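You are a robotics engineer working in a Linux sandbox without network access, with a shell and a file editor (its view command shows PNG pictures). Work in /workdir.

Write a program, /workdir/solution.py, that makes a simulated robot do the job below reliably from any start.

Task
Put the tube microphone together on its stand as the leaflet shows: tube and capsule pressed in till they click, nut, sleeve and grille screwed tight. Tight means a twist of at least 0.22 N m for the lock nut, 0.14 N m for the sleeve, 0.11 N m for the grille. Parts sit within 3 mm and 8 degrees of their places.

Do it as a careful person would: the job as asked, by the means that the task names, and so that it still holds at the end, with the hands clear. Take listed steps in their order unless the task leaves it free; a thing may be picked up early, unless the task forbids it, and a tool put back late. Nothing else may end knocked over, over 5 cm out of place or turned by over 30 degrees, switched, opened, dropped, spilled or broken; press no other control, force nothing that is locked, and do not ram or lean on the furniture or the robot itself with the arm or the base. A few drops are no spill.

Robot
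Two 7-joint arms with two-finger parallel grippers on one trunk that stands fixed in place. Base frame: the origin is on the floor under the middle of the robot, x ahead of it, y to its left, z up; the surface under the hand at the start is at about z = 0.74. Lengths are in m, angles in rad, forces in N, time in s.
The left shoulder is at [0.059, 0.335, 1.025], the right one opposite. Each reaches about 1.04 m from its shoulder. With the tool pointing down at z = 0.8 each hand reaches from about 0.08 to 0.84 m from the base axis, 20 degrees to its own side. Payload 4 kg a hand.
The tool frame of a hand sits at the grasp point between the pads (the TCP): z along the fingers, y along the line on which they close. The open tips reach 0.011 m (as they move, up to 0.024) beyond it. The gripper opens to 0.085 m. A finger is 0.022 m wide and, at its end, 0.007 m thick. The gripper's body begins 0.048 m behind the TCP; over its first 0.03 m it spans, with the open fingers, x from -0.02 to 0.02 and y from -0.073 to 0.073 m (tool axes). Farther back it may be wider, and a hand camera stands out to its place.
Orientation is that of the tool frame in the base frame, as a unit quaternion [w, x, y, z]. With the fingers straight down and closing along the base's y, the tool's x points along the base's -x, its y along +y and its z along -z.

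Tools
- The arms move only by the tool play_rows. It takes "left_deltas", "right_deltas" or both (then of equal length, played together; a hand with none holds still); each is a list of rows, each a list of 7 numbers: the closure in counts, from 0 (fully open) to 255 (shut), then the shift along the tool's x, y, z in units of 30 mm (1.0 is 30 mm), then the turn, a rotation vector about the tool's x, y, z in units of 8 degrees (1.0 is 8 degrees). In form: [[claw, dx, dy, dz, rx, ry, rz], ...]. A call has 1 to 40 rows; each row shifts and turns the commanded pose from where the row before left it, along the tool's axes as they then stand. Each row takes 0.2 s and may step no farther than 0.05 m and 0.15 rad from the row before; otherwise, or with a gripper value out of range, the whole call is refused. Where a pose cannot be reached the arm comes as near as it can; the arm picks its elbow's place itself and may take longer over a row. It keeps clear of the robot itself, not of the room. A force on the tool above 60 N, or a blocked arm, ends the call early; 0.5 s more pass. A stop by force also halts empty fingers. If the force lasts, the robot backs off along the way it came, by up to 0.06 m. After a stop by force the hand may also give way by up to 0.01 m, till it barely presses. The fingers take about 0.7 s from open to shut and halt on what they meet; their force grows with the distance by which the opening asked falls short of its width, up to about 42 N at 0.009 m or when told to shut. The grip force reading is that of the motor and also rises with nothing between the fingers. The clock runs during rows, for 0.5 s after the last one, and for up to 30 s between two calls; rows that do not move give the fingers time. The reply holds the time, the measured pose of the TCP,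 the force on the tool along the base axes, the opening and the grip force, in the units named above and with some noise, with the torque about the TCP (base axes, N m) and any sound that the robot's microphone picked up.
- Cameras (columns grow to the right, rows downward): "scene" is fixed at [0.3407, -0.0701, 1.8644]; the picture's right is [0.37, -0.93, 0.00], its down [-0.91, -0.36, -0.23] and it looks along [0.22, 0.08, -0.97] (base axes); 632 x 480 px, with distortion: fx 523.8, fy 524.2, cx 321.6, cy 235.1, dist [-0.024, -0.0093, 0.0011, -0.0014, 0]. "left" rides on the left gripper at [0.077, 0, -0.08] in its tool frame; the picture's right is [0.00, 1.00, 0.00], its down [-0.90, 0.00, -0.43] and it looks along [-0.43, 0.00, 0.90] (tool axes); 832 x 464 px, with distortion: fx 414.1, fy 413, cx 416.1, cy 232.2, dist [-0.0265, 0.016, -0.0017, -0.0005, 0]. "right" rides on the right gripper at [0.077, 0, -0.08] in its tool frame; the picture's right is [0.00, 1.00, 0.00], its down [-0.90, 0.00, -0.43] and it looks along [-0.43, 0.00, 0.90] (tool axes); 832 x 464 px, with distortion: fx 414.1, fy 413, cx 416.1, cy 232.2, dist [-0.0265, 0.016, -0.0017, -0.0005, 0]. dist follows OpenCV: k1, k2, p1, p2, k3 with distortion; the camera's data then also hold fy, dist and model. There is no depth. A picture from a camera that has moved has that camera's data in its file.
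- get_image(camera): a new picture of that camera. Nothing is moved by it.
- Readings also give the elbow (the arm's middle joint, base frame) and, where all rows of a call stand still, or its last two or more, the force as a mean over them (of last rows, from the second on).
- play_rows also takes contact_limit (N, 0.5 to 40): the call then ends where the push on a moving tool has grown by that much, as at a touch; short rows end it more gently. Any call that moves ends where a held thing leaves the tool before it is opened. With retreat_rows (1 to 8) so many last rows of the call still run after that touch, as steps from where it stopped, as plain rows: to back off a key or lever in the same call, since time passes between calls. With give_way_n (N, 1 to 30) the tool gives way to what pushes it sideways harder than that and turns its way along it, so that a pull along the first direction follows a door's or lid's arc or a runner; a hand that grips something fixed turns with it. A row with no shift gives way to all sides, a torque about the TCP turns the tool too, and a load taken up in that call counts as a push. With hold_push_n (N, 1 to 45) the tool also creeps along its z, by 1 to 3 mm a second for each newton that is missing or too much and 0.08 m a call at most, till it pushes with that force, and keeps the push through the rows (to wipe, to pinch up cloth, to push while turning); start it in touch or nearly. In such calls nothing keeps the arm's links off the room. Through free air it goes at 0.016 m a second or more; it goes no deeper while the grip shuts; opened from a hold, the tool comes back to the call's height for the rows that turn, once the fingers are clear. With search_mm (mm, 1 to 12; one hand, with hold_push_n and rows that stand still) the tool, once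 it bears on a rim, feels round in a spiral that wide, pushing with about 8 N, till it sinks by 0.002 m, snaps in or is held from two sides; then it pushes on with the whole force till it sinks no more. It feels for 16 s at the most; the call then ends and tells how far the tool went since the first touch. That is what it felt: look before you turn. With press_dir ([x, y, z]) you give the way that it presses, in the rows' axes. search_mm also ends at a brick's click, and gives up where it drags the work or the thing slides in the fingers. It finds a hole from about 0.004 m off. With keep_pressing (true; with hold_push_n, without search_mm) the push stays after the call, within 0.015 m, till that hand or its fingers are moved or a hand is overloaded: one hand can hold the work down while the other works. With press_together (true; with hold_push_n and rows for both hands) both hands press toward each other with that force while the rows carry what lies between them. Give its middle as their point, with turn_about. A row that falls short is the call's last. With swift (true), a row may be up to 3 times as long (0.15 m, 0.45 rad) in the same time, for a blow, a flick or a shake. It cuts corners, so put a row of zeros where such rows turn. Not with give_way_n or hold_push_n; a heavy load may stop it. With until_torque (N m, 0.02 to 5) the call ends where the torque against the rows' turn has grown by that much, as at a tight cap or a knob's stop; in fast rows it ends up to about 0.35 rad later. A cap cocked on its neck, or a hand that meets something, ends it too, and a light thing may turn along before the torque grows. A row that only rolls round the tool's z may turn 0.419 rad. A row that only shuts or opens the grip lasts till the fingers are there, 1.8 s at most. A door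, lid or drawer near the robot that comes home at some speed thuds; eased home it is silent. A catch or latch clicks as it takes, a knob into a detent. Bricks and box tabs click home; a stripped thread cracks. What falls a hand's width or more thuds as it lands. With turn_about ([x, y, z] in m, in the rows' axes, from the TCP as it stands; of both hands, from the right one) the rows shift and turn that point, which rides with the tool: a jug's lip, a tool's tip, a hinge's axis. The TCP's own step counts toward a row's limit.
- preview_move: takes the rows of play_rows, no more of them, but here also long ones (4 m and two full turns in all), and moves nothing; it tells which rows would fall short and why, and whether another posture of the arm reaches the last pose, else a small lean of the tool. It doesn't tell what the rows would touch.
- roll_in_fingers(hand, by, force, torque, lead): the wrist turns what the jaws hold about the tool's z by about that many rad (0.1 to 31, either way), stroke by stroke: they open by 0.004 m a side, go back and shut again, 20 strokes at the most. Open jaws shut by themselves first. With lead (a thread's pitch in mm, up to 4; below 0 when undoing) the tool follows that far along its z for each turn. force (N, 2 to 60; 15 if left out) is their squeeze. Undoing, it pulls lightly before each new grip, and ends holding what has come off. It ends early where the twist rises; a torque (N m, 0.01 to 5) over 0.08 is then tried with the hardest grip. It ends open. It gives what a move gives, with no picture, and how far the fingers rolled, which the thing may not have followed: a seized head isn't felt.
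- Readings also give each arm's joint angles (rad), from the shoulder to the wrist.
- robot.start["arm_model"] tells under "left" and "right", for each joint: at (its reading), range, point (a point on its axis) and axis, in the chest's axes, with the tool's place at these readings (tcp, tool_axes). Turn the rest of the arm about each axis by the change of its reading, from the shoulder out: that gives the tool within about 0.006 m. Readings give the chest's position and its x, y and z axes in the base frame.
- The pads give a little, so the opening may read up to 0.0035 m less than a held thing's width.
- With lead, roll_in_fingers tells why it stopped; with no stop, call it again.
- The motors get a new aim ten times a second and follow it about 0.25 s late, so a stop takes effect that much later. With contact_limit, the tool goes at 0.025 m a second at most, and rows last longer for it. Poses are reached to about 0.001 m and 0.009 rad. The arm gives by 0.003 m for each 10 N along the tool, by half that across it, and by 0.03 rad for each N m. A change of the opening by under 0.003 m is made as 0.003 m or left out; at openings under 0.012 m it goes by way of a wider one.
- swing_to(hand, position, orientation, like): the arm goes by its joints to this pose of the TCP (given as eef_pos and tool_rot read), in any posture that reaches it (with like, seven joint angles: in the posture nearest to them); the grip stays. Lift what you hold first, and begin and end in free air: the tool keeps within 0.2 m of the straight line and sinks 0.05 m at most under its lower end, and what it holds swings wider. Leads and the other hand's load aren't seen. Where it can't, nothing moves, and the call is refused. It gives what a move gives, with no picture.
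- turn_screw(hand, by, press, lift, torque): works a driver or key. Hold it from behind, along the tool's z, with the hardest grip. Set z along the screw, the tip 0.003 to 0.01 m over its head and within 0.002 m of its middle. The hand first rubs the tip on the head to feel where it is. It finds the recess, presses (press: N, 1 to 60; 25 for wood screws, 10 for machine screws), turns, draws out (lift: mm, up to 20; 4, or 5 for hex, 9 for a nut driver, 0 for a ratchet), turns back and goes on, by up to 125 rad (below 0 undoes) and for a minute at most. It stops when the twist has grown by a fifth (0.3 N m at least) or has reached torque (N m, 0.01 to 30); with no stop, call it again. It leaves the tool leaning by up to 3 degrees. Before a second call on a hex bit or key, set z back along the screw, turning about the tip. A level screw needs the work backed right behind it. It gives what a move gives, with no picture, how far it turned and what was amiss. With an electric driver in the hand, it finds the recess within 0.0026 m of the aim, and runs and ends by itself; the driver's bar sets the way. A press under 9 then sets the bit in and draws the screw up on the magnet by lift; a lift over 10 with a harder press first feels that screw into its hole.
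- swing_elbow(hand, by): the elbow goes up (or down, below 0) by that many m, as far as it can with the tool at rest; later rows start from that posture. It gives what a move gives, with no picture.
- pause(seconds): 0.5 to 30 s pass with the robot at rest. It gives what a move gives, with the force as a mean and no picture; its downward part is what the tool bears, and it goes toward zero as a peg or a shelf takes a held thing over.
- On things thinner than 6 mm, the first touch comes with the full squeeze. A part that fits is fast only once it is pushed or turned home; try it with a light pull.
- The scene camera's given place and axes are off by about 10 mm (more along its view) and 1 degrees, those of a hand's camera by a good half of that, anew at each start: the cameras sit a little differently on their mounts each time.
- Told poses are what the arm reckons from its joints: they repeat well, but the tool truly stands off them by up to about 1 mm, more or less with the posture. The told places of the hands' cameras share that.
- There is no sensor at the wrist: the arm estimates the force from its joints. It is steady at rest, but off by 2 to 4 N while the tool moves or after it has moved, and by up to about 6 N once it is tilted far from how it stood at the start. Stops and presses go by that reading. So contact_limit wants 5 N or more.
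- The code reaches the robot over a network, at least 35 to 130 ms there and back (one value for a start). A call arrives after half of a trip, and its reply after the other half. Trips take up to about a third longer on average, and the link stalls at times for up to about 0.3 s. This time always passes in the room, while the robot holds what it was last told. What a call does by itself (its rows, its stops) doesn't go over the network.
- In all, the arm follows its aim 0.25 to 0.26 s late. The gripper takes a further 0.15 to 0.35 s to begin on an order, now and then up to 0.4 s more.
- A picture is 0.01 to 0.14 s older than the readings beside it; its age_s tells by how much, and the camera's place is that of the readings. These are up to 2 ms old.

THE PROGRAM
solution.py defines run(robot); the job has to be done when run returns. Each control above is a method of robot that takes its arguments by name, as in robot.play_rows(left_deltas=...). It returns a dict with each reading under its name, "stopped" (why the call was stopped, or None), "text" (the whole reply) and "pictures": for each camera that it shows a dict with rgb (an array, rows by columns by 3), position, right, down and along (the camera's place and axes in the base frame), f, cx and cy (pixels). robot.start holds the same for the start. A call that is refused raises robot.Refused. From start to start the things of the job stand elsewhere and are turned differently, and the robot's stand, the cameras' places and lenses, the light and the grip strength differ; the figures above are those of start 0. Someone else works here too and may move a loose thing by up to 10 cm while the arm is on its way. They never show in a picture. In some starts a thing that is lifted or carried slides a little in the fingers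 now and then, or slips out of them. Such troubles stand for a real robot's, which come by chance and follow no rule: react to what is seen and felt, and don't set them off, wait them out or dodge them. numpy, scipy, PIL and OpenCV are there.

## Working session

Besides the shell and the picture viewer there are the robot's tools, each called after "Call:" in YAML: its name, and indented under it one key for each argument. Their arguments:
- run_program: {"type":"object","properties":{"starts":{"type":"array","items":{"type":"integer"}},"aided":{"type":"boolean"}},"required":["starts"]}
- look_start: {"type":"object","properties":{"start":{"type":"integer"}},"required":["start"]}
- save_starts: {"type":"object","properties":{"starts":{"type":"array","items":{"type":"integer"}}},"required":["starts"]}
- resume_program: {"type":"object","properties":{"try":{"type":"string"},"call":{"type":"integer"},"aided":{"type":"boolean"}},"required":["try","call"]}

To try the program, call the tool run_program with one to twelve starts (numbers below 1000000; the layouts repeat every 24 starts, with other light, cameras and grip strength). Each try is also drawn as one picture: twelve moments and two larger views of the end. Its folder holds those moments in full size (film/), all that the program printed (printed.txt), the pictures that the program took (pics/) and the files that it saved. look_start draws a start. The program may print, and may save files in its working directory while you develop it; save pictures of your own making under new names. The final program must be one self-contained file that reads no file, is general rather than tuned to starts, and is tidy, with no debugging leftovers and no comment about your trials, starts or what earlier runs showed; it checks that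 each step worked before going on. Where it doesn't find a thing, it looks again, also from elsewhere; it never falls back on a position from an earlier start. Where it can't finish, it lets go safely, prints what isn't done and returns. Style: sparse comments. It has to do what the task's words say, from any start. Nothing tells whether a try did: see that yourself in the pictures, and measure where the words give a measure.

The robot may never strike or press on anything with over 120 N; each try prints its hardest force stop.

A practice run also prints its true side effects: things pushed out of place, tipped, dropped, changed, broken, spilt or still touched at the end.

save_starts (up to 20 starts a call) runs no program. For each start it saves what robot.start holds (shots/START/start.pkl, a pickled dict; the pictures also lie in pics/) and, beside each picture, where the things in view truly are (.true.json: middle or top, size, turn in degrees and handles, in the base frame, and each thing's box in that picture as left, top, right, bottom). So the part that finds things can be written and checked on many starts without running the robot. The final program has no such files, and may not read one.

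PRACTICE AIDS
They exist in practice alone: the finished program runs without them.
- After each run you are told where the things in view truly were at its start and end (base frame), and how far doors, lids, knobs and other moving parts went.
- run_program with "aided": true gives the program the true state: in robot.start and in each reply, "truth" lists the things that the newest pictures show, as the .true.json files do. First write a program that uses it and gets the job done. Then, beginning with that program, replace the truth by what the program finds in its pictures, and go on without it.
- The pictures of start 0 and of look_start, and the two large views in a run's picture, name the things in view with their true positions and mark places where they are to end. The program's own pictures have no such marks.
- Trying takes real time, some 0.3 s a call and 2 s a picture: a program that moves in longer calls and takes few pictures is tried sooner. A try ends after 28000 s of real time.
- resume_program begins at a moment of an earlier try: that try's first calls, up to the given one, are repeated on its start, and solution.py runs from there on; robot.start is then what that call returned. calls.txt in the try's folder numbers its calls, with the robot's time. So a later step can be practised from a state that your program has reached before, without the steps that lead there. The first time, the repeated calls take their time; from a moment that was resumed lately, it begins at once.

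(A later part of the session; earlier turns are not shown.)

```bash
cd /workdir; cat src/60_job.py
```

```text
# ---------------------------------------------------------------- the job

class Thread:
    """Where a screwed part is gripped (mm), its turns, the push that keeps what is below from spinning, and its twist."""

    def __init__(self, low, bite, turns, push, twist):
        self.low, self.bite, self.turns, self.push, self.twist = low * MM, bite * MM, turns, push, twist


THREADS = {"nut": Thread(4, 8, 6, 5, 0.22), "sleeve": Thread(60, 10, 3, 18, 0.14), "grille": Thread(20, 10, 3, 17, 0.11)}
PLUGS = ("tube", "capsule")
ASIDES = (0, 0, 5, -5, 9, -9)
SIDE_VIEWS = {(0.09, 0.08, 0): 0, (0.06, 0.04, 0): 1, (0.09, 0.14, 0.04): 0.5}  # aside, back, down: cost
SQUEEZE, HOME = 12 * MM, 2.5 * MM
STIFFNESS = 1400  # N for each m by which the commanded pose lies beyond a firm stop
FAST, SLOW = 0.4, 0.05  # rad a row
STEPS = {"ring": "rubber ring on the spigot", "mount": "shock mount on the post", "nut": "lock nut screwed tight",
         "body": "body in the cup", "tube": "tube pressed in", "sleeve": "sleeve screwed tight",
         "capsule": "capsule pressed in", "grille": "grille screwed tight", "filter": "pop filter in its socket"}


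def orbit(local, angle):
    """The step that turns the tool about the z axis of the frame in which its pose is given."""
    change = inv(local) @ spin(Z, angle) @ local
    return np.r_[change[:3, 3], turn_of(change[:3, :3])]


class Job(Scout):
    def __init__(self, robot):
        super().__init__(robot)
        self.done, self.last_place = [], np.array([0.6, 0, TABLE])
        self.dislike, self.choice, self.wound, self.reseated = collections.Counter(), None, 0, set()

    def assemble(self):
        self.persist("survey", self.explore)
        for name in PARTS:
            self.dislike.clear()
            self.persist(name, lambda: self.work_on(name))
            self.done.append(name)

    def persist(self, title, step):
        """Takes a step until it tells that it is done, and gets the hands free after each trouble."""
        for _ in range(12):
            try:
                if step():
                    return
            except Trouble as trouble:
                print(f"{title}: {trouble}; trying again")
                self.dislike[self.choice] += 1.5 * isinstance(trouble, Unreachable)
                self.recover()
        raise Trouble(f"no success with the {title}")

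    def work_on(self, name):
        """Takes the next step with a part; tells whether that finished it."""
        bench, holding = self.bench, [hand for hand in self.hands if hand.cargo]
        for lost in ("base", name):
            if lost in bench.missing:
                self.find(lost, bench.poses[lost][:3, 3] if lost in bench.poses else self.last_place)
        if name in bench.fitted:
            home = self.inspect(self.nearest_hand(bench.seat(name)[:3, 3]), name)
        elif holding:
            home = self.place(holding[0])
        else:
            plan = self.approach(name)
            self.pick(name, plan)
            if not plan.place:
                self.put_down(plan.hand)
                return False
            home = self.place(plan.hand)
        if name in THREADS:
            self.screw(name)
        elif not home or name in PLUGS and not self.clicked():
            self.push_home(name)
        return True

    def recover(self):
        """Gets the hands free, with whatever they still hold put down."""
        for hand in self.hands:
            if hand.cargo and hand.holds(hand.grasp.width):
                hand.slide(raised(hand.pose, 0.03 + PARTS[hand.cargo].sinks * self.over_seat(hand)), contact_limit=15)
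                with contextlib.suppress(Trouble):
                    self.put_down(hand)
                    continue
            if hand.cargo and not hand.holds(hand.grasp.width):
                self.lose(hand)
            if not hand.cargo and hand.side not in self.parked:
                hand.grip(max(hand.asked, hand.width + 0.012 * hand.holds(hand.width)))
                hand.slide(backed(hand.pose, 0.05), contact_limit=15)

    def over_seat(self, hand):
        place = apply(inv(self.bench.seat(hand.cargo)) @ hand.pose, hand.held[:3, 3])
        return norm(place[:2]) < 0.012 and place[2] < PARTS[hand.cargo].sinks + 0.015

    def lose(self, hand):
        """The part has left the fingers: it may be on its seat, or anywhere."""
        if self.over_seat(hand):
            self.bench.fitted[hand.cargo] = inv(self.bench.poses["base"]) @ self.bench.seat(hand.cargo)
        else:
            self.bench.missing.add(hand.cargo)
        self.last_place = hand.pose[:3, 3]
        hand.let_go(hand.grasp.width + 0.008)

    # ------------------------------------------------------------ picking up

    def choose(self, name, earlier):
        dislike = self.dislike.copy()
        if earlier:
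            dislike[self.choice] -= 0.5
        unsure = name in PLUGS and stands(self.bench.poses[name])  # its ends can be told apart only where it lies
        plan = Plan() if unsure else plan_transfer(self.hands, self.bench, name, dislike)
        if plan.cost > 3.5:
            shift = plan_shift(self.hands, self.bench, name, dislike)
            plan = shift if shift.cost + 0.5 < plan.cost else plan
        if not np.isfinite(plan.cost):
            self.bench.missing.add(name)
            raise Trouble("no way to grip it")
        self.choice = plan.hand.side, plan.grasp.key
        return plan

    def confirm(self, name, view, reach, anywhere=False):
        if not self.spot(name, view, reach, anywhere):
            self.bench.missing.add(name)
            raise Trouble("it is not where it was")

    def middle_of(self, name):
        return apply(self.bench.poses[name], PARTS[name].middle)

    def orient_tube(self):
        """Looks squarely at the side of the tube, where its two ends can be told apart."""
        middle, poses = self.middle_of("tube"), self.bench.poses
        views = self.views_of(self.nearest_hand(middle), middle, 0.17, (0, 15), ("tube",), across=poses["tube"][:3, 2])
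        if views:
            self.confirm("tube", views[-1], 8 * MM, anywhere=True)
            poses["tube"] = tube_way_round(poses["tube"], views)
        return middle if norm(self.middle_of("tube") - middle) > 0.025 else self.middle_of("tube")

    def approach(self, name):
        """Plans how to take a part, and plans again from a close look until the plan stands."""
        plan, oriented_at = None, np.zeros(3)
        for looks in range(5):
            if name == "tube" and norm(self.middle_of(name) - oriented_at) > 0.011:
                plan, oriented_at = None, self.orient_tube()
                continue
            earlier, plan = plan, self.choose(name, plan)
            hand, stand_off = plan.hand, backed(plan.pick.tool, STAND_OFF)
            hand.grip(plan.pick.opening)
            off, askew = apart(hand.pose, stand_off)
            if not earlier or off > 0.02 or askew > 0.2:
                self.go(hand, stand_off, plan.pick.posture)
            if earlier and (off < 0.05 and askew < 0.7 or looks > 2):
                return plan
            view = hand.picture()
            self.confirm(name, view, 8 * MM, anywhere=True)
            for other, pose in list(self.bench.poses.items()):
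                if other not in (name, "base") and SHAPES[other].hull.at(pose).distance(self.middle_of(name)) < 0.07:
                    self.spot(other, view, 3 * MM)
        raise Trouble("it does not stay in one place")

    def pick(self, name, plan):
        hand, bench, grasp, width = plan.hand, self.bench, plan.grasp, plan.grasp.width
        local = inv(bench.levelled(name)) @ plan.pick.tool
        hand.move(backed(plan.pick.tool, STAND_OFF / 2))
        self.confirm(name, hand.picture(), 3 * MM)
        tool = bench.levelled(name) @ local
        self.dislike[self.choice] += 1.5
        if hand.slide(tool, step=0.01, contact_limit=8):
            raise Trouble("the hand touched something on its way")
        hand.move(tool, within=0.8 * MM)
        hand.grip(width - (4 * MM if name == "ring" or grasp.key[0] == "ends" else SQUEEZE))
        for _ in range(3 * (name == "ring")):  # the fingers bounce on the rubber
            if not hand.play([np.zeros(6)] * 5)["stopped"]:
                break
        if not hand.holds(width):
            hand.grip(plan.pick.opening)
            raise Trouble("the fingers did not shut on it")
        self.dislike[self.choice] -= 1.5 if plan.place else 1
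        if name in KEYED:
            grasp.tool = local
        hand.take(name, grasp, tool @ inv(grasp.tool))
        del bench.poses[name]
        if hand.slide(raised(hand.pose, 0.05), step=0.008, contact_limit=30):
            raise Trouble(f"it could not be lifted: {hand.reading['stopped']}")
        if not stands(hand.pose @ hand.held):
            self.glance(hand)

    def put_down(self, hand):
        name = hand.cargo
        places, costs = resting_places(self.hands, self.bench, name, hand.pose[:3, 3])
        for lift in (0, 0.008, 0.02):  # the fingertips may reach the table before the part does
            move = rate_lays(hand, self.bench, name, hand.grasp, raised(places, lift), costs)
            if np.isfinite(move.cost):
                break
        else:
            raise Trouble("no place to put it down")
        self.go(hand, raised(move.tool, 0.05), move.posture)
        self.glance(hand)
        rest = move.tool @ inv(hand.grasp.tool)
        drop = apply(hand.pose @ hand.held, PARTS[name].middle)[2] - apply(rest, PARTS[name].middle)[2]
        self.lower(hand, raised(hand.pose, 0.003 - drop))
        self.bench.poses[name] = raised(rest, -lift)
        hand.let_go(move.opening)
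        hand.move(backed(hand.pose, 0.05), within=5 * MM)

    # ------------------------------------------------------------ setting a part on its seat

    def place(self, hand):
        """Sets the held part on its seat and lets go; tells whether it is right down."""
        name, part = hand.cargo, PARTS[hand.cargo]
        for attempt in range(len(ASIDES) if name in KEYED else 3):
            move = cheapest(rate_places(hand, self.bench, name, hand.grasp, [self.bench.seat(name)],
                                        KEYED.get(name, ROUND), part.sinks + RISE))
            if not np.isfinite(move.cost):
                raise Trouble("the hand cannot bring it to its seat")
            tool = self.line_up(hand, move, attempt > 0)
            if tool is None:
                hand.move(raised(hand.pose, 0.04), within=5 * MM)
                self.find("base", self.bench.poses["base"][:3, 3])
            elif self.feel_in(hand, tool, attempt) and (name != "filter" or self.sink_filter(hand, tool)):
                break
            else:
                hand.move(raised(tool, part.sinks + RISE), within=5 * MM)
        else:
            self.dislike[self.choice] += 1
            raise Trouble("it does not go onto its seat")
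        if name in PLUGS and not self.clicked():
            self.press(hand, tool, 25)
        if not hand.holds(hand.grasp.width):
            raise Trouble("it has left the fingers")
        self.bench.fitted[name] = inv(self.bench.poses["base"]) @ self.bench.seat(name)
        hand.let_go(move.opening)
        hand.move(backed(hand.pose, 0.05), within=5 * MM)
        self.wound = 0
        return self.inspect(hand, name, hand.picture(), part.proud if name in THREADS else HOME)

    def line_up(self, hand, move, doubt):
        """Brings the held part just over its seat; gives the tool's pose with it seated, or None if the base is gone."""
        name, part, views = hand.cargo, PARTS[hand.cargo], []
        aside = self.side_view(hand, raised(move.tool, part.sinks + RISE))
        if np.isfinite(aside.cost):
            self.go(hand, aside.tool, aside.posture)
            views.append(self.glance(hand))
            if not self.sight_base(views, name):
                return None
        hover = raised(self.seating(hand, move.tool), part.sinks + RISE)
        self.go(hand, hover, move.posture)
        for height in (part.sinks + 0.012, part.sinks + 0.003):
            views.append(self.glance(hand, doubt))
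            if not self.sight_base(views, name):
                return None
            tool = self.seating(hand, move.tool)
            hand.move(raised(tool, height), step=0.012, within=0.8 * MM)
        return tool

    def side_view(self, hand, hover):
        """A Move beside the pose over the seat, from where the camera sees the base past the held part."""
        tools = np.array([raised(hover, -down) @ frame((0, side * y, -back)) for y, back, down in SIDE_VIEWS for side in (1, -1)])
        paths, obstacles = np.stack([tools, (tools + hover) / 2, np.broadcast_to(hover, tools.shape)], 1), self.obstacles(hand)
        cost, postures = hand.rate(paths, obstacles)
        cost += np.where(hand.gap(np.nan_to_num(postures), obstacles) > 0.02, np.repeat([*SIDE_VIEWS.values()], 2), np.inf)
        foot = np.r_[self.bench.seat(hand.cargo)[:2, 3], TABLE + 0.04]
        sights = np.array([apply(inv(tool @ CAMERA), foot) for tool in tools])
        cost += 1.5 * (np.abs(sights[:, :2]) > sights[:, 2:] * (0.9, 0.5)).any(1)
        return cheapest(Move(c, tool, hand.width, q) for c, tool, q in zip(cost, tools, postures))

    def seating(self, hand, near):
        """The tool pose, near a given one, at which the held part is on its seat."""
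        seat = self.bench.seat(hand.cargo)
        angle = heading((inv(seat) @ near @ hand.held)[:3, 0])
        angle = min(KEYED.get(hand.cargo, [angle]), key=lambda option: abs(wrapped(option - angle)))
        tool = seat @ spin(Z, angle) @ inv(hand.held)
        if apart(tool, near)[1] > 12 * DEG:
            hand.grasp.tool = inv(hand.held)
            if not np.isfinite(rate_places(hand, self.bench, hand.cargo, hand.grasp, [seat], [angle], RISE)[0].cost):
                raise Trouble("it has turned too far in the fingers")
        return tool

    def lower(self, hand, tool, limit=6):
        """Down until the held part bears on something; gives how far above the pose the tool then is."""
        hand.slide(raised(tool, -0.006), step=0.0015, contact_limit=limit)
        return hand.pose[2, 3] - tool[2, 3]

    def feel_in(self, hand, tool, attempt):
        """Lowers the held part and feels for its seat; tells whether it went in."""
        name, part = hand.cargo, PARTS[hand.cargo]
        hand.sounds = hand.other.sounds = ""

        def proud(slack=0):
            return hand.pose[2, 3] - tool[2, 3] > part.proud + slack and hand.holds(hand.grasp.width)

        if name == "filter" and ASIDES[attempt]:  # its foot is hardest to place by sight along the fingers
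            tool = shifted(tool, unit(tool[:3, 2] * (1, 1, 0)) * ASIDES[attempt] * MM)
            hand.move(raised(tool, part.sinks + 0.003), within=0.8 * MM)
        self.lower(hand, tool)
        if proud():
            self.glance(hand, name == "mount")
            tool = raised(tool, self.seating(hand, tool)[2, 3] - tool[2, 3])
        if proud() and name == "mount":  # a harder push on its eye would only tip it in the fingers
            return False
        if proud():
            self.lower(hand, tool, 9)
        if not proud():
            return True
        felt = hand.play([np.zeros(6)] * 3, hold_push_n=9, press_dir=(-hand.pose[2, :3]).tolist(), search_mm=4)["stopped"]
        return not proud(1.5 * MM * ("two sides" in (felt or "")))

    def stand_upright(self, hand, tool):
        """Turns the filter about its foot until the hand is straight over the socket again."""
        foot = apply(hand.pose, hand.held[:3, 3])
        lean = np.cross(hand.pose[:3, 3] - tool[:3, 3], Z) / (hand.pose[2, 3] - foot[2])
        if norm(lean) > 0.4 * DEG:
            hand.slide(frame(foot, turn(0.9 * lean)) @ frame(-foot) @ hand.pose, step=0.001, contact_limit=12)

    def sink_filter(self, hand, tool):
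        """Pushes the filter upright into its socket; tells whether it went, and else draws it out."""
        height = hand.pose[2, 3]
        self.stand_upright(hand, tool)
        self.press(hand, tool, 20)
        if hand.pose[2, 3] < max(tool[2, 3] + 6.5 * MM, height - 6 * MM):
            self.stand_upright(hand, tool)
            return True
        hand.slide(raised(hand.pose, 0.02), step=0.004, contact_limit=30)
        return False

    def inspect(self, hand, name, view=None, home=HOME):
        """Makes sure by sight that a part is on its seat, and tells whether it is right down; looks again if in doubt."""
        bench = self.bench
        if view and name != "filter":  # too tall for one close view
            sighting = self.sight_seated(name, [view], False)
            if sighting.score > 0.2 and self.accept(name, sighting, home):
                return True
        views = self.views_of(hand, apply(bench.seat(name), PARTS[name].middle), 0.2, (45, 45), (name,))
        if not views or not self.sight_base(views[:1], name):
            bench.missing.add("base")
            raise Trouble("the base is not where it was")
        for view in views:
            self.register(view, name)
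        square, askew = (self.sight_seated(name, views, askew) for askew in (False, True))
        sighting = best_of([square, askew.doubted(0.75)])
        if self.accept(name, sighting, home):
            return True
        if name != "filter" and self.accept(name, sighting, PARTS[name].proud):
            return False
        if name == "ring" and sighting.credible and apart(sighting.pose, bench.seat(name))[0] < 8 * MM:  # cocked on the spigot
            bench.fitted[name] = inv(bench.poses["base"]) @ sighting.pose
            return False
        del bench.fitted[name]
        self.last_place = bench.seat(name)[:3, 3]
        if sighting.credible:
            bench.poses[name] = sighting.pose
        else:
            bench.missing.add(name)
        raise Trouble("it is not on its seat")

    def accept(self, name, sighting, proud):
        """If a sighting shows a part on its seat, notes how it sits there."""
        seat = self.bench.seat(name)
        off = inv(seat) @ sighting.pose
        aside = norm(apply(off, PARTS[name].middle * (name == "filter"))[:2])
        askew = norm(turn_of(off[:3, :3])[:3 if name in KEYED else 2])
        if not sighting.credible or aside > 3 * MM or off[2, 3] > proud or askew > 5 * DEG:
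            return False
        play = frame(off[:3, 3] * ((1, 1, 0) if name in ("mount", "body") else (0, 0, name in THREADS)))
        self.bench.fitted[name] = inv(self.bench.poses["base"]) @ seat @ play @ spin(Z, heading(off[:3, 0]) * (name == "mount"))
        return True

    # ------------------------------------------------------------ pressing and screwing

    def clicked(self):
        return any(sound in self.hands[0].sounds for sound in ("snap", "click"))

    def press(self, hand, tool, *forces):
        """Pushes straight down to a pose's height with each of the forces in turn until it clicks, and eases off."""
        at_rest, sway = hand.read("wrist_force")[2], 1.5 * MM * (hand.cargo == "filter")  # so that its foot cannot jam
        for force in forces:
            more = max(force - hand.read("wrist_force")[2] + at_rest, 2)
            hand.sink(max(hand.pose[2, 3] - tool[2, 3], 0) + more / STIFFNESS, min(more + 6, 40), sway)
            if self.clicked():
                break
        hand.slide(hand.pose, step=0.006)

    def push_home(self, name):
        """Pushes on a seated part with the shut fingers; if that doesn't bring it down, it is to be taken off again."""
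        bench, plan = self.bench, plan_push(self.hands, self.bench, name)
        if not np.isfinite(plan.cost):
            raise Trouble("no hand can push on it")
        hand, local = plan.hand, inv(bench.seat(name)) @ plan.pick.tool
        proud = bench.pose(name)[2, 3] - bench.seat(name)[2, 3]
        self.go(hand, raised(plan.pick.tool, 0.05), plan.pick.posture)
        self.sight_base([hand.picture()], name)
        hand.grip(0)
        tool = bench.seat(name) @ local
        hand.move(raised(tool, proud + 0.008), within=0.8 * MM)
        self.lower(hand, tool)
        if name not in PLUGS:
            self.press(hand, tool, 25)
        elif not self.clicked():
            self.press(hand, tool, 30, 44, 54)
        hand.move(raised(tool, 0.05), within=5 * MM)
        hand.grip(0.05)
        silent = name in PLUGS and not self.clicked()
        if not self.inspect(hand, name, hand.picture()) or silent and name not in self.reseated:
            self.reseated.add(name)
            bench.poses[name] = bench.pose(name)
            del bench.fitted[name]
            raise Trouble("it does not go home")
        if silent:
            print(f"the {name} is pressed fully home, but no click was heard")

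    def screw(self, name):
        """Runs a part down its thread and tightens it."""
        thread = THREADS[name]
        plan = plan_strokes(self.hands, self.bench, name, thread.low, thread.bite)
        if not np.isfinite(plan.cost):
            raise Trouble("no hand can turn it")
        hand = plan.hand
        hand.grip(plan.pick.opening)
        self.go(hand, backed(plan.pick.tool, 0.05), plan.pick.posture)
        if not self.sight_base([hand.picture()], None):
            self.bench.missing.add("base")
            raise Trouble("the base is not where it was")
        start = self.bench.seat(name) @ plan.grasp.tool
        if hand.slide(start, step=0.01, contact_limit=8):
            raise Trouble("the hand touched something on its way")
        while (left := thread.turns * 2 * np.pi - 0.6 - self.wound) > 0.3:
            self.wound += max(self.stroke(plan, start, left, FAST, thread.push, 0.6)[0], 0.3)
        tight = self.tighten(plan, start, thread)
        hand.move(backed(start, 0.05), within=5 * MM)
        if not self.inspect(hand, name, hand.picture()):
            self.wound = 0
            raise Trouble("it has not gone down its thread")
        if not tight:
            raise Trouble("it does not get tight")

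    def tighten(self, plan, start, thread):
        """Turns slowly until more than the twist asked for has stopped the hand twice running, then a little more."""
        stalled = False
        for attempt in range(15):
            push, before = thread.push + 2.5 * (attempt // 5), stalled
            stalled = self.stroke(plan, start, 0.5 if before else 1.35, SLOW, push, max(thread.twist + 0.04, 0.17))[1]
            if stalled and before:
                self.stroke(plan, start, 0.3, SLOW, push, 0.7)
                return True
        return False

    def stroke(self, plan, start, most, speed, push, twist):
        """Grips, turns while pushing down, lets go and turns back. Gives the angle, and whether the twist ended it."""
        hand, local, width = plan.hand, plan.grasp.tool, plan.grasp.width
        fastest, still = 0.14 if plan.grasp.key else FAST, [np.zeros(6)]
        speed = min(speed, fastest)
        angle = min(most, plan.place, 31 / (1 / speed + 1 / fastest))

        def arc(by, step):
            rows = int(abs(by) / step) + 1
            return [orbit(local, by / rows)] * rows

        hand.move(start, within=0.8 * MM)
        forth, back = still * 6 + arc(-angle, speed), still + arc(angle, fastest)
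        stopped = hand.play(forth + back, [width - SQUEEZE] * len(forth) + [plan.pick.opening] * len(back),
                            hold_push_n=push, press_dir=(-start[2, :3]).tolist(), until_torque=twist)["stopped"]
        if hand.pose[2, 3] < start[2, 3] - 0.012:
            hand.grip(plan.pick.opening)
            raise Trouble("the fingers do not meet it on its thread")
        if not stopped:
            return angle, False
        gripping = hand.holds(width)
        turned = (0.5 - heading((local @ inv(start) @ hand.pose @ inv(local))[:3, 0])) % (2 * np.pi) - 0.5
        hand.grip(plan.pick.opening)
        if turned > 0.2:
            hand.play(arc(turned, fastest))
        return turned if gripping else angle, gripping and "torque" in stopped

    def finish(self):
        """Leaves the hands empty and clear."""
        self.recover()
        for hand in self.hands:
            if hand.cargo:
                hand.slide(raised(hand.pose, TABLE - hand.pose[2, 3]), step=0.01, contact_limit=6)
                hand.let_go(hand.grasp.width + 0.012)
                hand.slide(backed(hand.pose, 0.05), contact_limit=10)
            with contextlib.suppress(Trouble):
                self.park(hand)


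def run(robot):
    job = Job(robot)
    try:
        job.assemble()
    except (Trouble, ArithmeticError, LookupError, ValueError) as trouble:
        print(f"Stopped: {trouble}")
    with contextlib.suppress(Trouble):
        job.finish()
    left = [step for name, step in STEPS.items() if name not in job.done]
    print("Not done: " + "; ".join(left) if left else "The microphone is assembled.")
```

```bash
cd /workdir; cat src/50_plan.py
```

```text
# ---------------------------------------------------------------- the bench and what the hands can do on it

class Part:
    """How a part is gripped and where it belongs on the base (mm).

    lows: how high over its foot the pads may begin; bite: how far the tips pass its axis;
    sinks: how far it goes into or over the part below; proud: how high it may still stand once it is in.
    """

    def __init__(self, radius, length, lows, bite, x, seat, sinks, proud):
        self.radius, self.length, self.lows, self.bite = radius * MM, length * MM, np.array(lows) * MM, bite * MM
        self.seat, self.sinks, self.proud = frame((x * MM, 0, seat * MM)), sinks * MM, proud * MM
        self.middle, self.squat = Z * self.length / 2, length <= 2 * radius
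        self.lying = frame(Z * self.radius) @ spin(Y, -90 * DEG) @ frame(-self.middle)
        self.flipped = frame(Z * self.length) @ spin(X, np.pi)

    def tool(self, lean, low, bite):
        """The tool's pose in the part's frame; at no lean it points down the part's axis."""
        height = low + bite * abs(np.cos(lean)) + 11 * MM * abs(np.sin(lean))
        return frame(Z * height) @ spin(Y, lean) @ frame(axes=DOWN) @ frame(Z * (bite - fingertip(2 * self.radius)))


PARTS = {
    "ring": Part(14, 10, [2.6], 8, 0, 26, 8, 4),
    "mount": Part(26.5, 25, [12.5], 8, 0, 36, 20, 3.5),
    "nut": Part(14, 18, [3], 9, POST, 48, 8, 10),
    "body": Part(23, 46, [24], 10, 0, 40, 21, 4),
    "tube": Part(10.5, 57, [22, 14, 28], 9, 0, 79.5, 7, 4),
    "sleeve": Part(23, 86, [38, 50, 22], 16, 0, 78, 57, 5.8),
    "capsule": Part(12, 29, [9.5], 9, 0, 158, 6, 3.7),
    "grille": Part(23, 58, [8, 17], 16, 0, 156, 31, 5.8),
    "filter": Part(6, 212, [80, 66], 12, SOCKET, 17, 22, 19),
}
KEYED = {"mount": (0,), "filter": (0, np.pi)}
BEARERS = {"body": "mount", "tube": "body", "sleeve": "body", "capsule": "sleeve", "grille": "sleeve"}
STAND_OFF, RISE, FILTER_FOOT = 0.08, 0.04, 4 * MM


class Bench:
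    """Where the things are: loose ones in the room's frame, fitted ones on the base."""

    def __init__(self):
        self.poses, self.fitted, self.missing = {}, {}, set(SHAPES)

    def note(self, name, pose):
        self.poses[name] = pose
        self.missing.discard(name)

    def shape(self, name, without=None):
        if name != "base":
            return SHAPES[name]
        rig = Shape().join(SHAPES["base"], np.eye(4))
        for part, seat in self.fitted.items():
            if part != without:
                rig.join(SHAPES[part], seat)
        return rig

    def pose(self, name):
        return self.poses["base"] @ self.fitted[name] if name in self.fitted else self.poses[name]

    def levelled(self, name):
        """A loose part's pose; a round one that lies is turned about its axis so that its x axis points up."""
        pose = self.poses[name]
        if stands(pose) or name in KEYED:
            return pose
        side = unit(np.cross(pose[:3, 2], Z))
        return frame(pose[:3, 3], np.array([np.cross(side, pose[:3, 2]), side, pose[:3, 2]]).T)

    def seat(self, name):
        aside = self.fitted[BEARERS[name]][:3, 3] * (1, 1, 0) if BEARERS.get(name) in self.fitted else 0
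        return self.poses["base"] @ shifted(PARTS[name].seat, aside)

    def disc(self):
        """The top of the base's disc: its middle and its radius."""
        return apply(self.poses["base"], (DISC * MM, 0, 16 * MM)), 0.1

    def on_base(self, name):
        middle, reach = self.disc()
        return norm((apply(self.poses[name], PARTS[name].middle) - middle)[:2]) < reach

    def names(self, without):
        return [name for name in [*self.poses, *self.fitted] if name not in without]

    def hulls(self, *without):
        return sum((SHAPES[name].hull.at(self.pose(name)) for name in self.names(without)), Solids())

    def screens(self, *without):
        without = {*without, *self.missing}
        without |= set(self.fitted) if "base" in without else set()
        return sum((SHAPES[name].solids.at(self.pose(name)) for name in self.names(without)), Solids())

    def free_spots(self, name, near):
        """A few roomy places on the table: near a point, and where both hands reach."""
        points = table_points(0.03, TABLE)
        points = points[(np.abs(points[:, :2] - (0.5, 0.07)) < (0.15, 0.4)).all(1)]
        room = self.hulls(name).distance(points + 0.02 * Z) - PARTS[name].length / 2
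        worth, spots = np.minimum(room, 0.08) - 0.2 * (room < 0.03), []
        for wish, pull in ((near, 0.06), (near, 0.06), ((0.45, 0, TABLE), 0.25), ((0.45, 0, TABLE), 0.25)):
            spots.append(points[(worth - pull * norm(points - wish)).argmax()])
            worth[norm(points - spots[-1]) < 0.1] = -1
        return spots


def stands(pose):
    return abs(pose[2, 2]) > 0.7


def backed(tools, by):
    return tools @ frame(-Z * by)


def raised(tools, by):
    return frame(Z * by) @ tools


def spins(angles):
    return np.array([spin(Z, angle) for angle in angles])


def clearance(paths, width, solids, floor=TABLE):
    """For each path of tool poses, the least gap of the gripper to the solids; negative if it meets the floor."""
    balls = gripper_balls(width)
    points = spread_over(paths, balls)
    gap, live = np.full(len(paths), -1.0), (points[..., 2] - balls[:, 3]).min((1, 2)) > floor
    if live.any():
        margins = np.where(np.arange(len(balls)) < 24, 0, 2 * MM)
        gap[live] = (solids.distance(points[live]) - balls[:, 3] - margins).min((1, 2))
    return gap


def crowding(gap):
    return np.where(gap > 0.5 * MM, 3 * np.maximum(1 - gap / (10 * MM), 0) ** 2, np.inf)


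class Grasp:
    """A way to hold a part: the tool's pose in its frame, the width between the pads and how it is liked."""

    def __init__(self, tool, width, cost, key):
        self.tool, self.width, self.cost, self.key = tool, width, cost, key


class Move:
    """A tool pose with the opening and the posture in which to go for it."""

    def __init__(self, cost, tool, opening, posture):
        self.cost, self.tool, self.opening, self.posture = cost, tool, opening, posture


class Plan:
    def __init__(self, cost=np.inf, hand=None, grasp=None, pick=None, place=None):
        self.cost, self.hand, self.grasp, self.pick, self.place = cost, hand, grasp, pick, place


def cheapest(options):
    return min(options, key=lambda option: option.cost, default=Plan())


def side_grasps(name, pose):
    """Grasps on the round wall of a part as it rests."""
    part, grasps = PARTS[name], []
    flipped = stands(pose) and pose[2, 2] < 0
    if flipped:
        leans = (45, 60)
    elif stands(pose):
        leans = (75, 85, 60) if name == "filter" else (0, 10, 20, 35, 50, 70)
    else:
        leans = (45, 60, 30, 90, 120, 135) if name in ("ring", "nut", "body") else (75, 90, 60, 45, 105, 120, 135)
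    for lean, k, shallow in itertools.product({*leans, *(-a for a in leans)}, range(len(part.lows)), (0, 1)):
        sin, cos = abs(np.sin(lean * DEG)), abs(np.cos(lean * DEG))
        bite = 5.5 * MM if shallow else part.bite
        if (flipped or not stands(pose)) and not (name == "filter" and shallow):
            bite = min(bite, (part.radius - 2 * MM - 11 * MM * cos) / sin)
        if bite > 3 * MM and not (shallow and bite < 5 * MM):
            tool = part.tool(lean * DEG, part.lows[k], bite)
            cost = 0.8 * abs(abs(lean) - leans[0]) * DEG + 0.4 * k + 0.8 * shallow
            if lean < -40:  # the camera would hang below the hand, and see little of the seat
                cost += 2 if name == "filter" else 0.7
            grasps.append(Grasp(part.flipped @ tool if flipped else tool, 2 * part.radius, cost, (lean, k)))
    return sorted(grasps, key=lambda grasp: grasp.cost)


def end_grasps(name, pose):
    """Grasps on both ends of a lying part, for one that lies too close beside something."""
    part = PARTS[name]
    if stands(pose) or part.length > OPEN - 0.015:
        return []
    across, tip = frame(part.middle) @ spin(Y, 90 * DEG), fingertip(part.length)
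    return [Grasp(across @ frame((0, aside * MM, 0), DOWN) @ spin(Z, side * 90 * DEG) @ frame(Z * (bite - tip)),
                  part.length, 1.5 + abs(aside) / 8 + k, ("ends", side))
            for k, bite in enumerate((min(part.radius - 3 * MM, 9 * MM), 4 * MM))
            for aside, side in itertools.product((0, 3.5, -3.5, 7, -7, 9.5, -9.5), (1, -1))]


def rated(hand, paths, cost, solids):
    """Adds the arm's cost to that of the paths; also gives the postures to start them in."""
    postures, live = np.zeros((len(paths), 7)), np.isfinite(cost)
    cost = cost.copy()
    if live.any():
        arm, postures[live] = hand.rate(paths[live], solids)
        cost[live] += arm
    return cost, postures


def rate_reaches(tools, local, name, width, others, gaps):
    """Rates tool poses as places to shut or open the fingers on a part, coming or going along the tool's z."""
    sweeps, own = (np.stack([backed(poses, by) for by in (0, 0.012, 0.03, 0.055, STAND_OFF)], 1) for poses in (tools, local))
    shut = crowding(clearance(np.stack([raised(tools, by) for by in (0, 0.025, 0.05)], 1), width, others) + 2 * MM)
    live = np.isfinite(shut)
    openings = np.minimum(width + np.array(gaps) * MM, OPEN)
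    costs = np.full((len(gaps), len(tools)), np.inf)
    for k, opening in enumerate(openings if live.any() else ()):
        gap = np.minimum(clearance(sweeps[live], opening, others),
                         clearance(own[live], opening, SHAPES[name].hull, -np.inf) + 3 * MM)
        costs[k, live] = crowding(gap) + 0.5 * (1 - gaps[k] / max(gaps)) ** 2
    return np.maximum(costs.min(0), shut), openings[costs.argmin(0)]


def rate_picks(hand, bench, name, grasp, turns):
    """A Move for each turn about the part's axis from which it may be picked up."""
    pose, others = bench.levelled(name), bench.hulls(name) + ROOM
    local = spins(turns) @ grasp.tool
    tools = pose @ local
    cost, openings = rate_reaches(tools, local, name, grasp.width, others, (24, 14, 8))
    cost += 0 if stands(pose) else 2.5 * np.abs(dot(tools[:, :3, 2], pose[:3, 1]))
    paths = np.stack([backed(tools, STAND_OFF), backed(tools, STAND_OFF / 2), tools, raised(tools, 0.05)], 1)
    cost, postures = rated(hand, paths, cost, others)
    return [Move(*row) for row in zip(cost, tools, openings, postures)]


def rate_places(hand, bench, name, grasp, targets, turns, rise):
    """A Move for each target and each turn about the part's axis with which it may be lowered there."""
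    others = bench.hulls(name) + ROOM
    local = np.tile(spins(turns) @ grasp.tool, (len(targets), 1, 1))
    tools = np.repeat(targets, len(turns), 0) @ local
    cost, openings = rate_reaches(tools, local, name, grasp.width, others, (14, 8))
    paths = np.stack([raised(tools, rise), raised(tools, rise / 2), tools, backed(tools, 0.05)], 1)
    live = np.isfinite(cost)
    cost[live] += crowding(clearance(paths[live, :2], grasp.width, others) + 4 * MM)
    cost, postures = rated(hand, paths, cost, others)
    return [Move(*row) for row in zip(cost, tools, openings, postures)]


ROUND = np.arange(24) * 15 * DEG


def plan_transfer(hands, bench, name, dislike):
    """The best way to bring a part from where it rests to its seat."""
    best, turns = Plan(), np.arange(144) * 2.5 * DEG if name == "filter" else ROUND
    for grasp, hand in itertools.product(side_grasps(name, bench.poses[name]), hands):
        cost = grasp.cost + dislike[hand.side, grasp.key]
        if cost + 0.7 > best.cost:
            continue
        picks = rate_picks(hand, bench, name, grasp, turns)
        if cost + cheapest(picks).cost >= best.cost:
            continue
        places = rate_places(hand, bench, name, grasp, [bench.seat(name)], turns, PARTS[name].sinks + RISE)
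        if name in KEYED:
            pairs = [(pick, places[(k + round(angle / turns[1])) % len(turns)])
                     for k, pick in enumerate(picks) for angle in KEYED[name]]
        else:
            pairs = [(cheapest(picks), cheapest(places))]
        best = cheapest([best] + [Plan(cost + a.cost + b.cost, hand, grasp, a, b) for a, b in pairs])
    return best


def rate_holder(hand, bench, name, grasp):
    """The Move that stands the held filter in its holder."""
    if name != "filter" or "holder" not in bench.poses:
        return Plan()
    return cheapest(rate_places(hand, bench, name, grasp, [raised(bench.poses["holder"], FILTER_FOOT)], KEYED[name], 0.05))


def rate_retakes(hand, bench, name, places):
    """For each place where a part might be put down, what it would cost the hand to bring it on from there."""
    others, costs = bench.hulls(name) + ROOM, np.full(len(places), 10.0)
    for grasp in side_grasps(name, places[0])[:5]:
        tools = places @ grasp.tool
        cost = rate_reaches(tools, np.broadcast_to(grasp.tool, tools.shape), name, grasp.width, others, (14,))[0] + grasp.cost
        if cost.min() + 0.5 < costs.min():
            seatings = rate_places(hand, bench, name, grasp, [bench.seat(name)], KEYED.get(name, ROUND[::2]), RISE)
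            cost += min(cheapest(seatings).cost, rate_holder(hand, bench, name, grasp).cost + 1.5, 5)
            costs = np.minimum(costs, rated(hand, np.stack([backed(tools, STAND_OFF), tools], 1), cost, others)[0])
    return costs


def resting_places(hands, bench, name, near):
    """Poses in which a part might stand or lie on the table, and how bad each is for taking it again."""
    part, places, costs = PARTS[name], [], []
    for rest, usual, possible in ((np.eye(4), part.squat, part.radius > 0.013), (part.lying, not part.squat, name != "mount")):
        if possible:
            places.append(np.array([frame(spot) @ turned @ rest
                                    for spot in bench.free_spots(name, near) for turned in spins(ROUND[::3])]))
            costs.append(np.min([rate_retakes(hand, bench, name, places[-1]) for hand in hands], 0) + (not usual))
    return np.concatenate(places), np.concatenate(costs)


def rate_lays(hand, bench, name, grasp, places, costs):
    """The best Move that puts a held part down in one of the places, or the filter in its holder."""
    moves = rate_places(hand, bench, name, grasp, places, (0, np.pi), 0.05)
    for move, more in zip(moves, np.repeat(costs, 2)):
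        move.cost += more
    return cheapest(moves + [rate_holder(hand, bench, name, grasp)])


def plan_shift(hands, bench, name, dislike):
    """The best way to take a part out of an awkward place and put it down where it is easy to grip."""
    pose, best = bench.poses[name], Plan()
    turns = ROUND if stands(pose) else np.r_[-6:7, 18:31] * 7.5 * DEG
    grasps = [] if stands(pose) and name == "filter" else side_grasps(name, pose) + end_grasps(name, pose)
    plans = [Plan(0.3 * grasp.cost + dislike[hand.side, grasp.key], hand, grasp,
                  cheapest(rate_picks(hand, bench, name, grasp, turns))) for grasp in grasps for hand in hands]
    places, costs = resting_places(hands, bench, name, pose[:3, 3])
    for plan in sorted(plans, key=lambda plan: plan.cost + plan.pick.cost):
        if plan.cost + plan.pick.cost + 0.5 >= best.cost:
            break
        plan.cost += plan.pick.cost + rate_lays(plan.hand, bench, name, plan.grasp, places, costs).cost
        best = cheapest([best, plan])
    return best


def plan_push(hands, bench, name):
    """How to push on the top of a seated part with the shut fingers."""
    top, others, plans = raised(bench.seat(name), PARTS[name].length), bench.hulls(name) + ROOM, []
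    for lean, hand in itertools.product((0, 12, -12, 25, -25), hands):
        local = spins(ROUND) @ spin(Y, lean * DEG) @ backed(frame(axes=DOWN), fingertip(0))
        paths = np.stack([raised(top @ local, by) for by in (0.05, 0.025, 0)], 1)
        cost, postures = rated(hand, paths, crowding(clearance(paths, 0, others)), others)
        k = cost.argmin()
        plans.append(Plan(cost[k] + 0.04 * abs(lean), hand, None, Move(cost[k], paths[k, -1], 0, postures[k])))
    return cheapest(plans)


def plan_strokes(hands, bench, name, low, bite):
    """How to turn a part on its seat clockwise: the plan's pick is where a stroke begins, its place how far it goes."""
    part, others, step = PARTS[name], bench.hulls(name) + ROOM, 10 * DEG
    best = Plan()
    for lean, hand in itertools.product((0, 8, -8, 16, -16, 25, -25, 35, -35, 50, -50), hands):
        if 0.8 + 0.03 * abs(lean) > best.cost:
            break
        local = spins(-np.arange(36) * step) @ part.tool(lean * DEG, low, bite)
        tools = bench.seat(name) @ local
        crowd, _ = rate_reaches(tools, local, name, 2 * part.radius, others, (12,))
        q = hand.chain.inverse(np.stack([tools, raised(tools, 0.01), backed(tools, 0.05)], 1))
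        cost = hand.chain.strain(q).max(1) + crowd[:, None]
        q, backed_off, live = q[:, 0], q[:, 2], np.isfinite(cost)
        cost[live] += np.where(hand.arm_gap(hand.chain.forward(q[live])[1], others) > 0.03, 0, np.inf)
        smooth = np.nan_to_num(np.abs(np.roll(q, -1, 0) - q), nan=9).max(2) < 0.45
        worst = cost
        for count in range(1, 29 if lean == 0 else 15):
            worst = np.maximum(np.where(np.roll(smooth, 1 - count, 0), worst, np.inf), np.roll(cost, -count, 0))
            k, branch = np.unravel_index(worst.argmin(), worst.shape)
            total = worst[k, branch] + 3 / (count * step) + 0.03 * abs(lean)
            if total < best.cost:
                start = Move(total, tools[k], 2 * part.radius + 0.012, backed_off[k, branch])
                best = Plan(total, hand, Grasp(local[k], 2 * part.radius, 0, lean), start, count * step)
    return best


def rate_looks(hand, bench, point, distance, tilts, without):
    """Moves that point the hand's camera at a point."""
    tools = []
    for tilt, way in [(t * DEG, w) for t in tilts for w in (ROUND[::2] if t else [0])]:
        tipped = turn(np.array([np.cos(way), np.sin(way), 0]) * tilt)
        tools += [frame(point, tipped @ turn(Z * roll) @ DOWN) @ frame(-Z * distance) @ inv(CAMERA) for roll in ROUND[::2]]
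    tools, solids = np.array(tools), bench.hulls() + ROOM
    cost = crowding(clearance(tools[:, None], OPEN, solids, TABLE + 0.055) / 3 - 5 * MM)
    screens = bench.screens(*without)
    around = point + 0.015 * np.array([X, Y, -X, -Y, Z])
    cost += [2 * screens.hide(around, (tool @ CAMERA)[:3, 3]).mean() if np.isfinite(c) else 0 for tool, c in zip(tools, cost)]
    cost, postures = rated(hand, tools[:, None], cost, solids)
    return [Move(c, tool, OPEN, q) for c, tool, q in zip(cost, tools, postures) if np.isfinite(c)]
```

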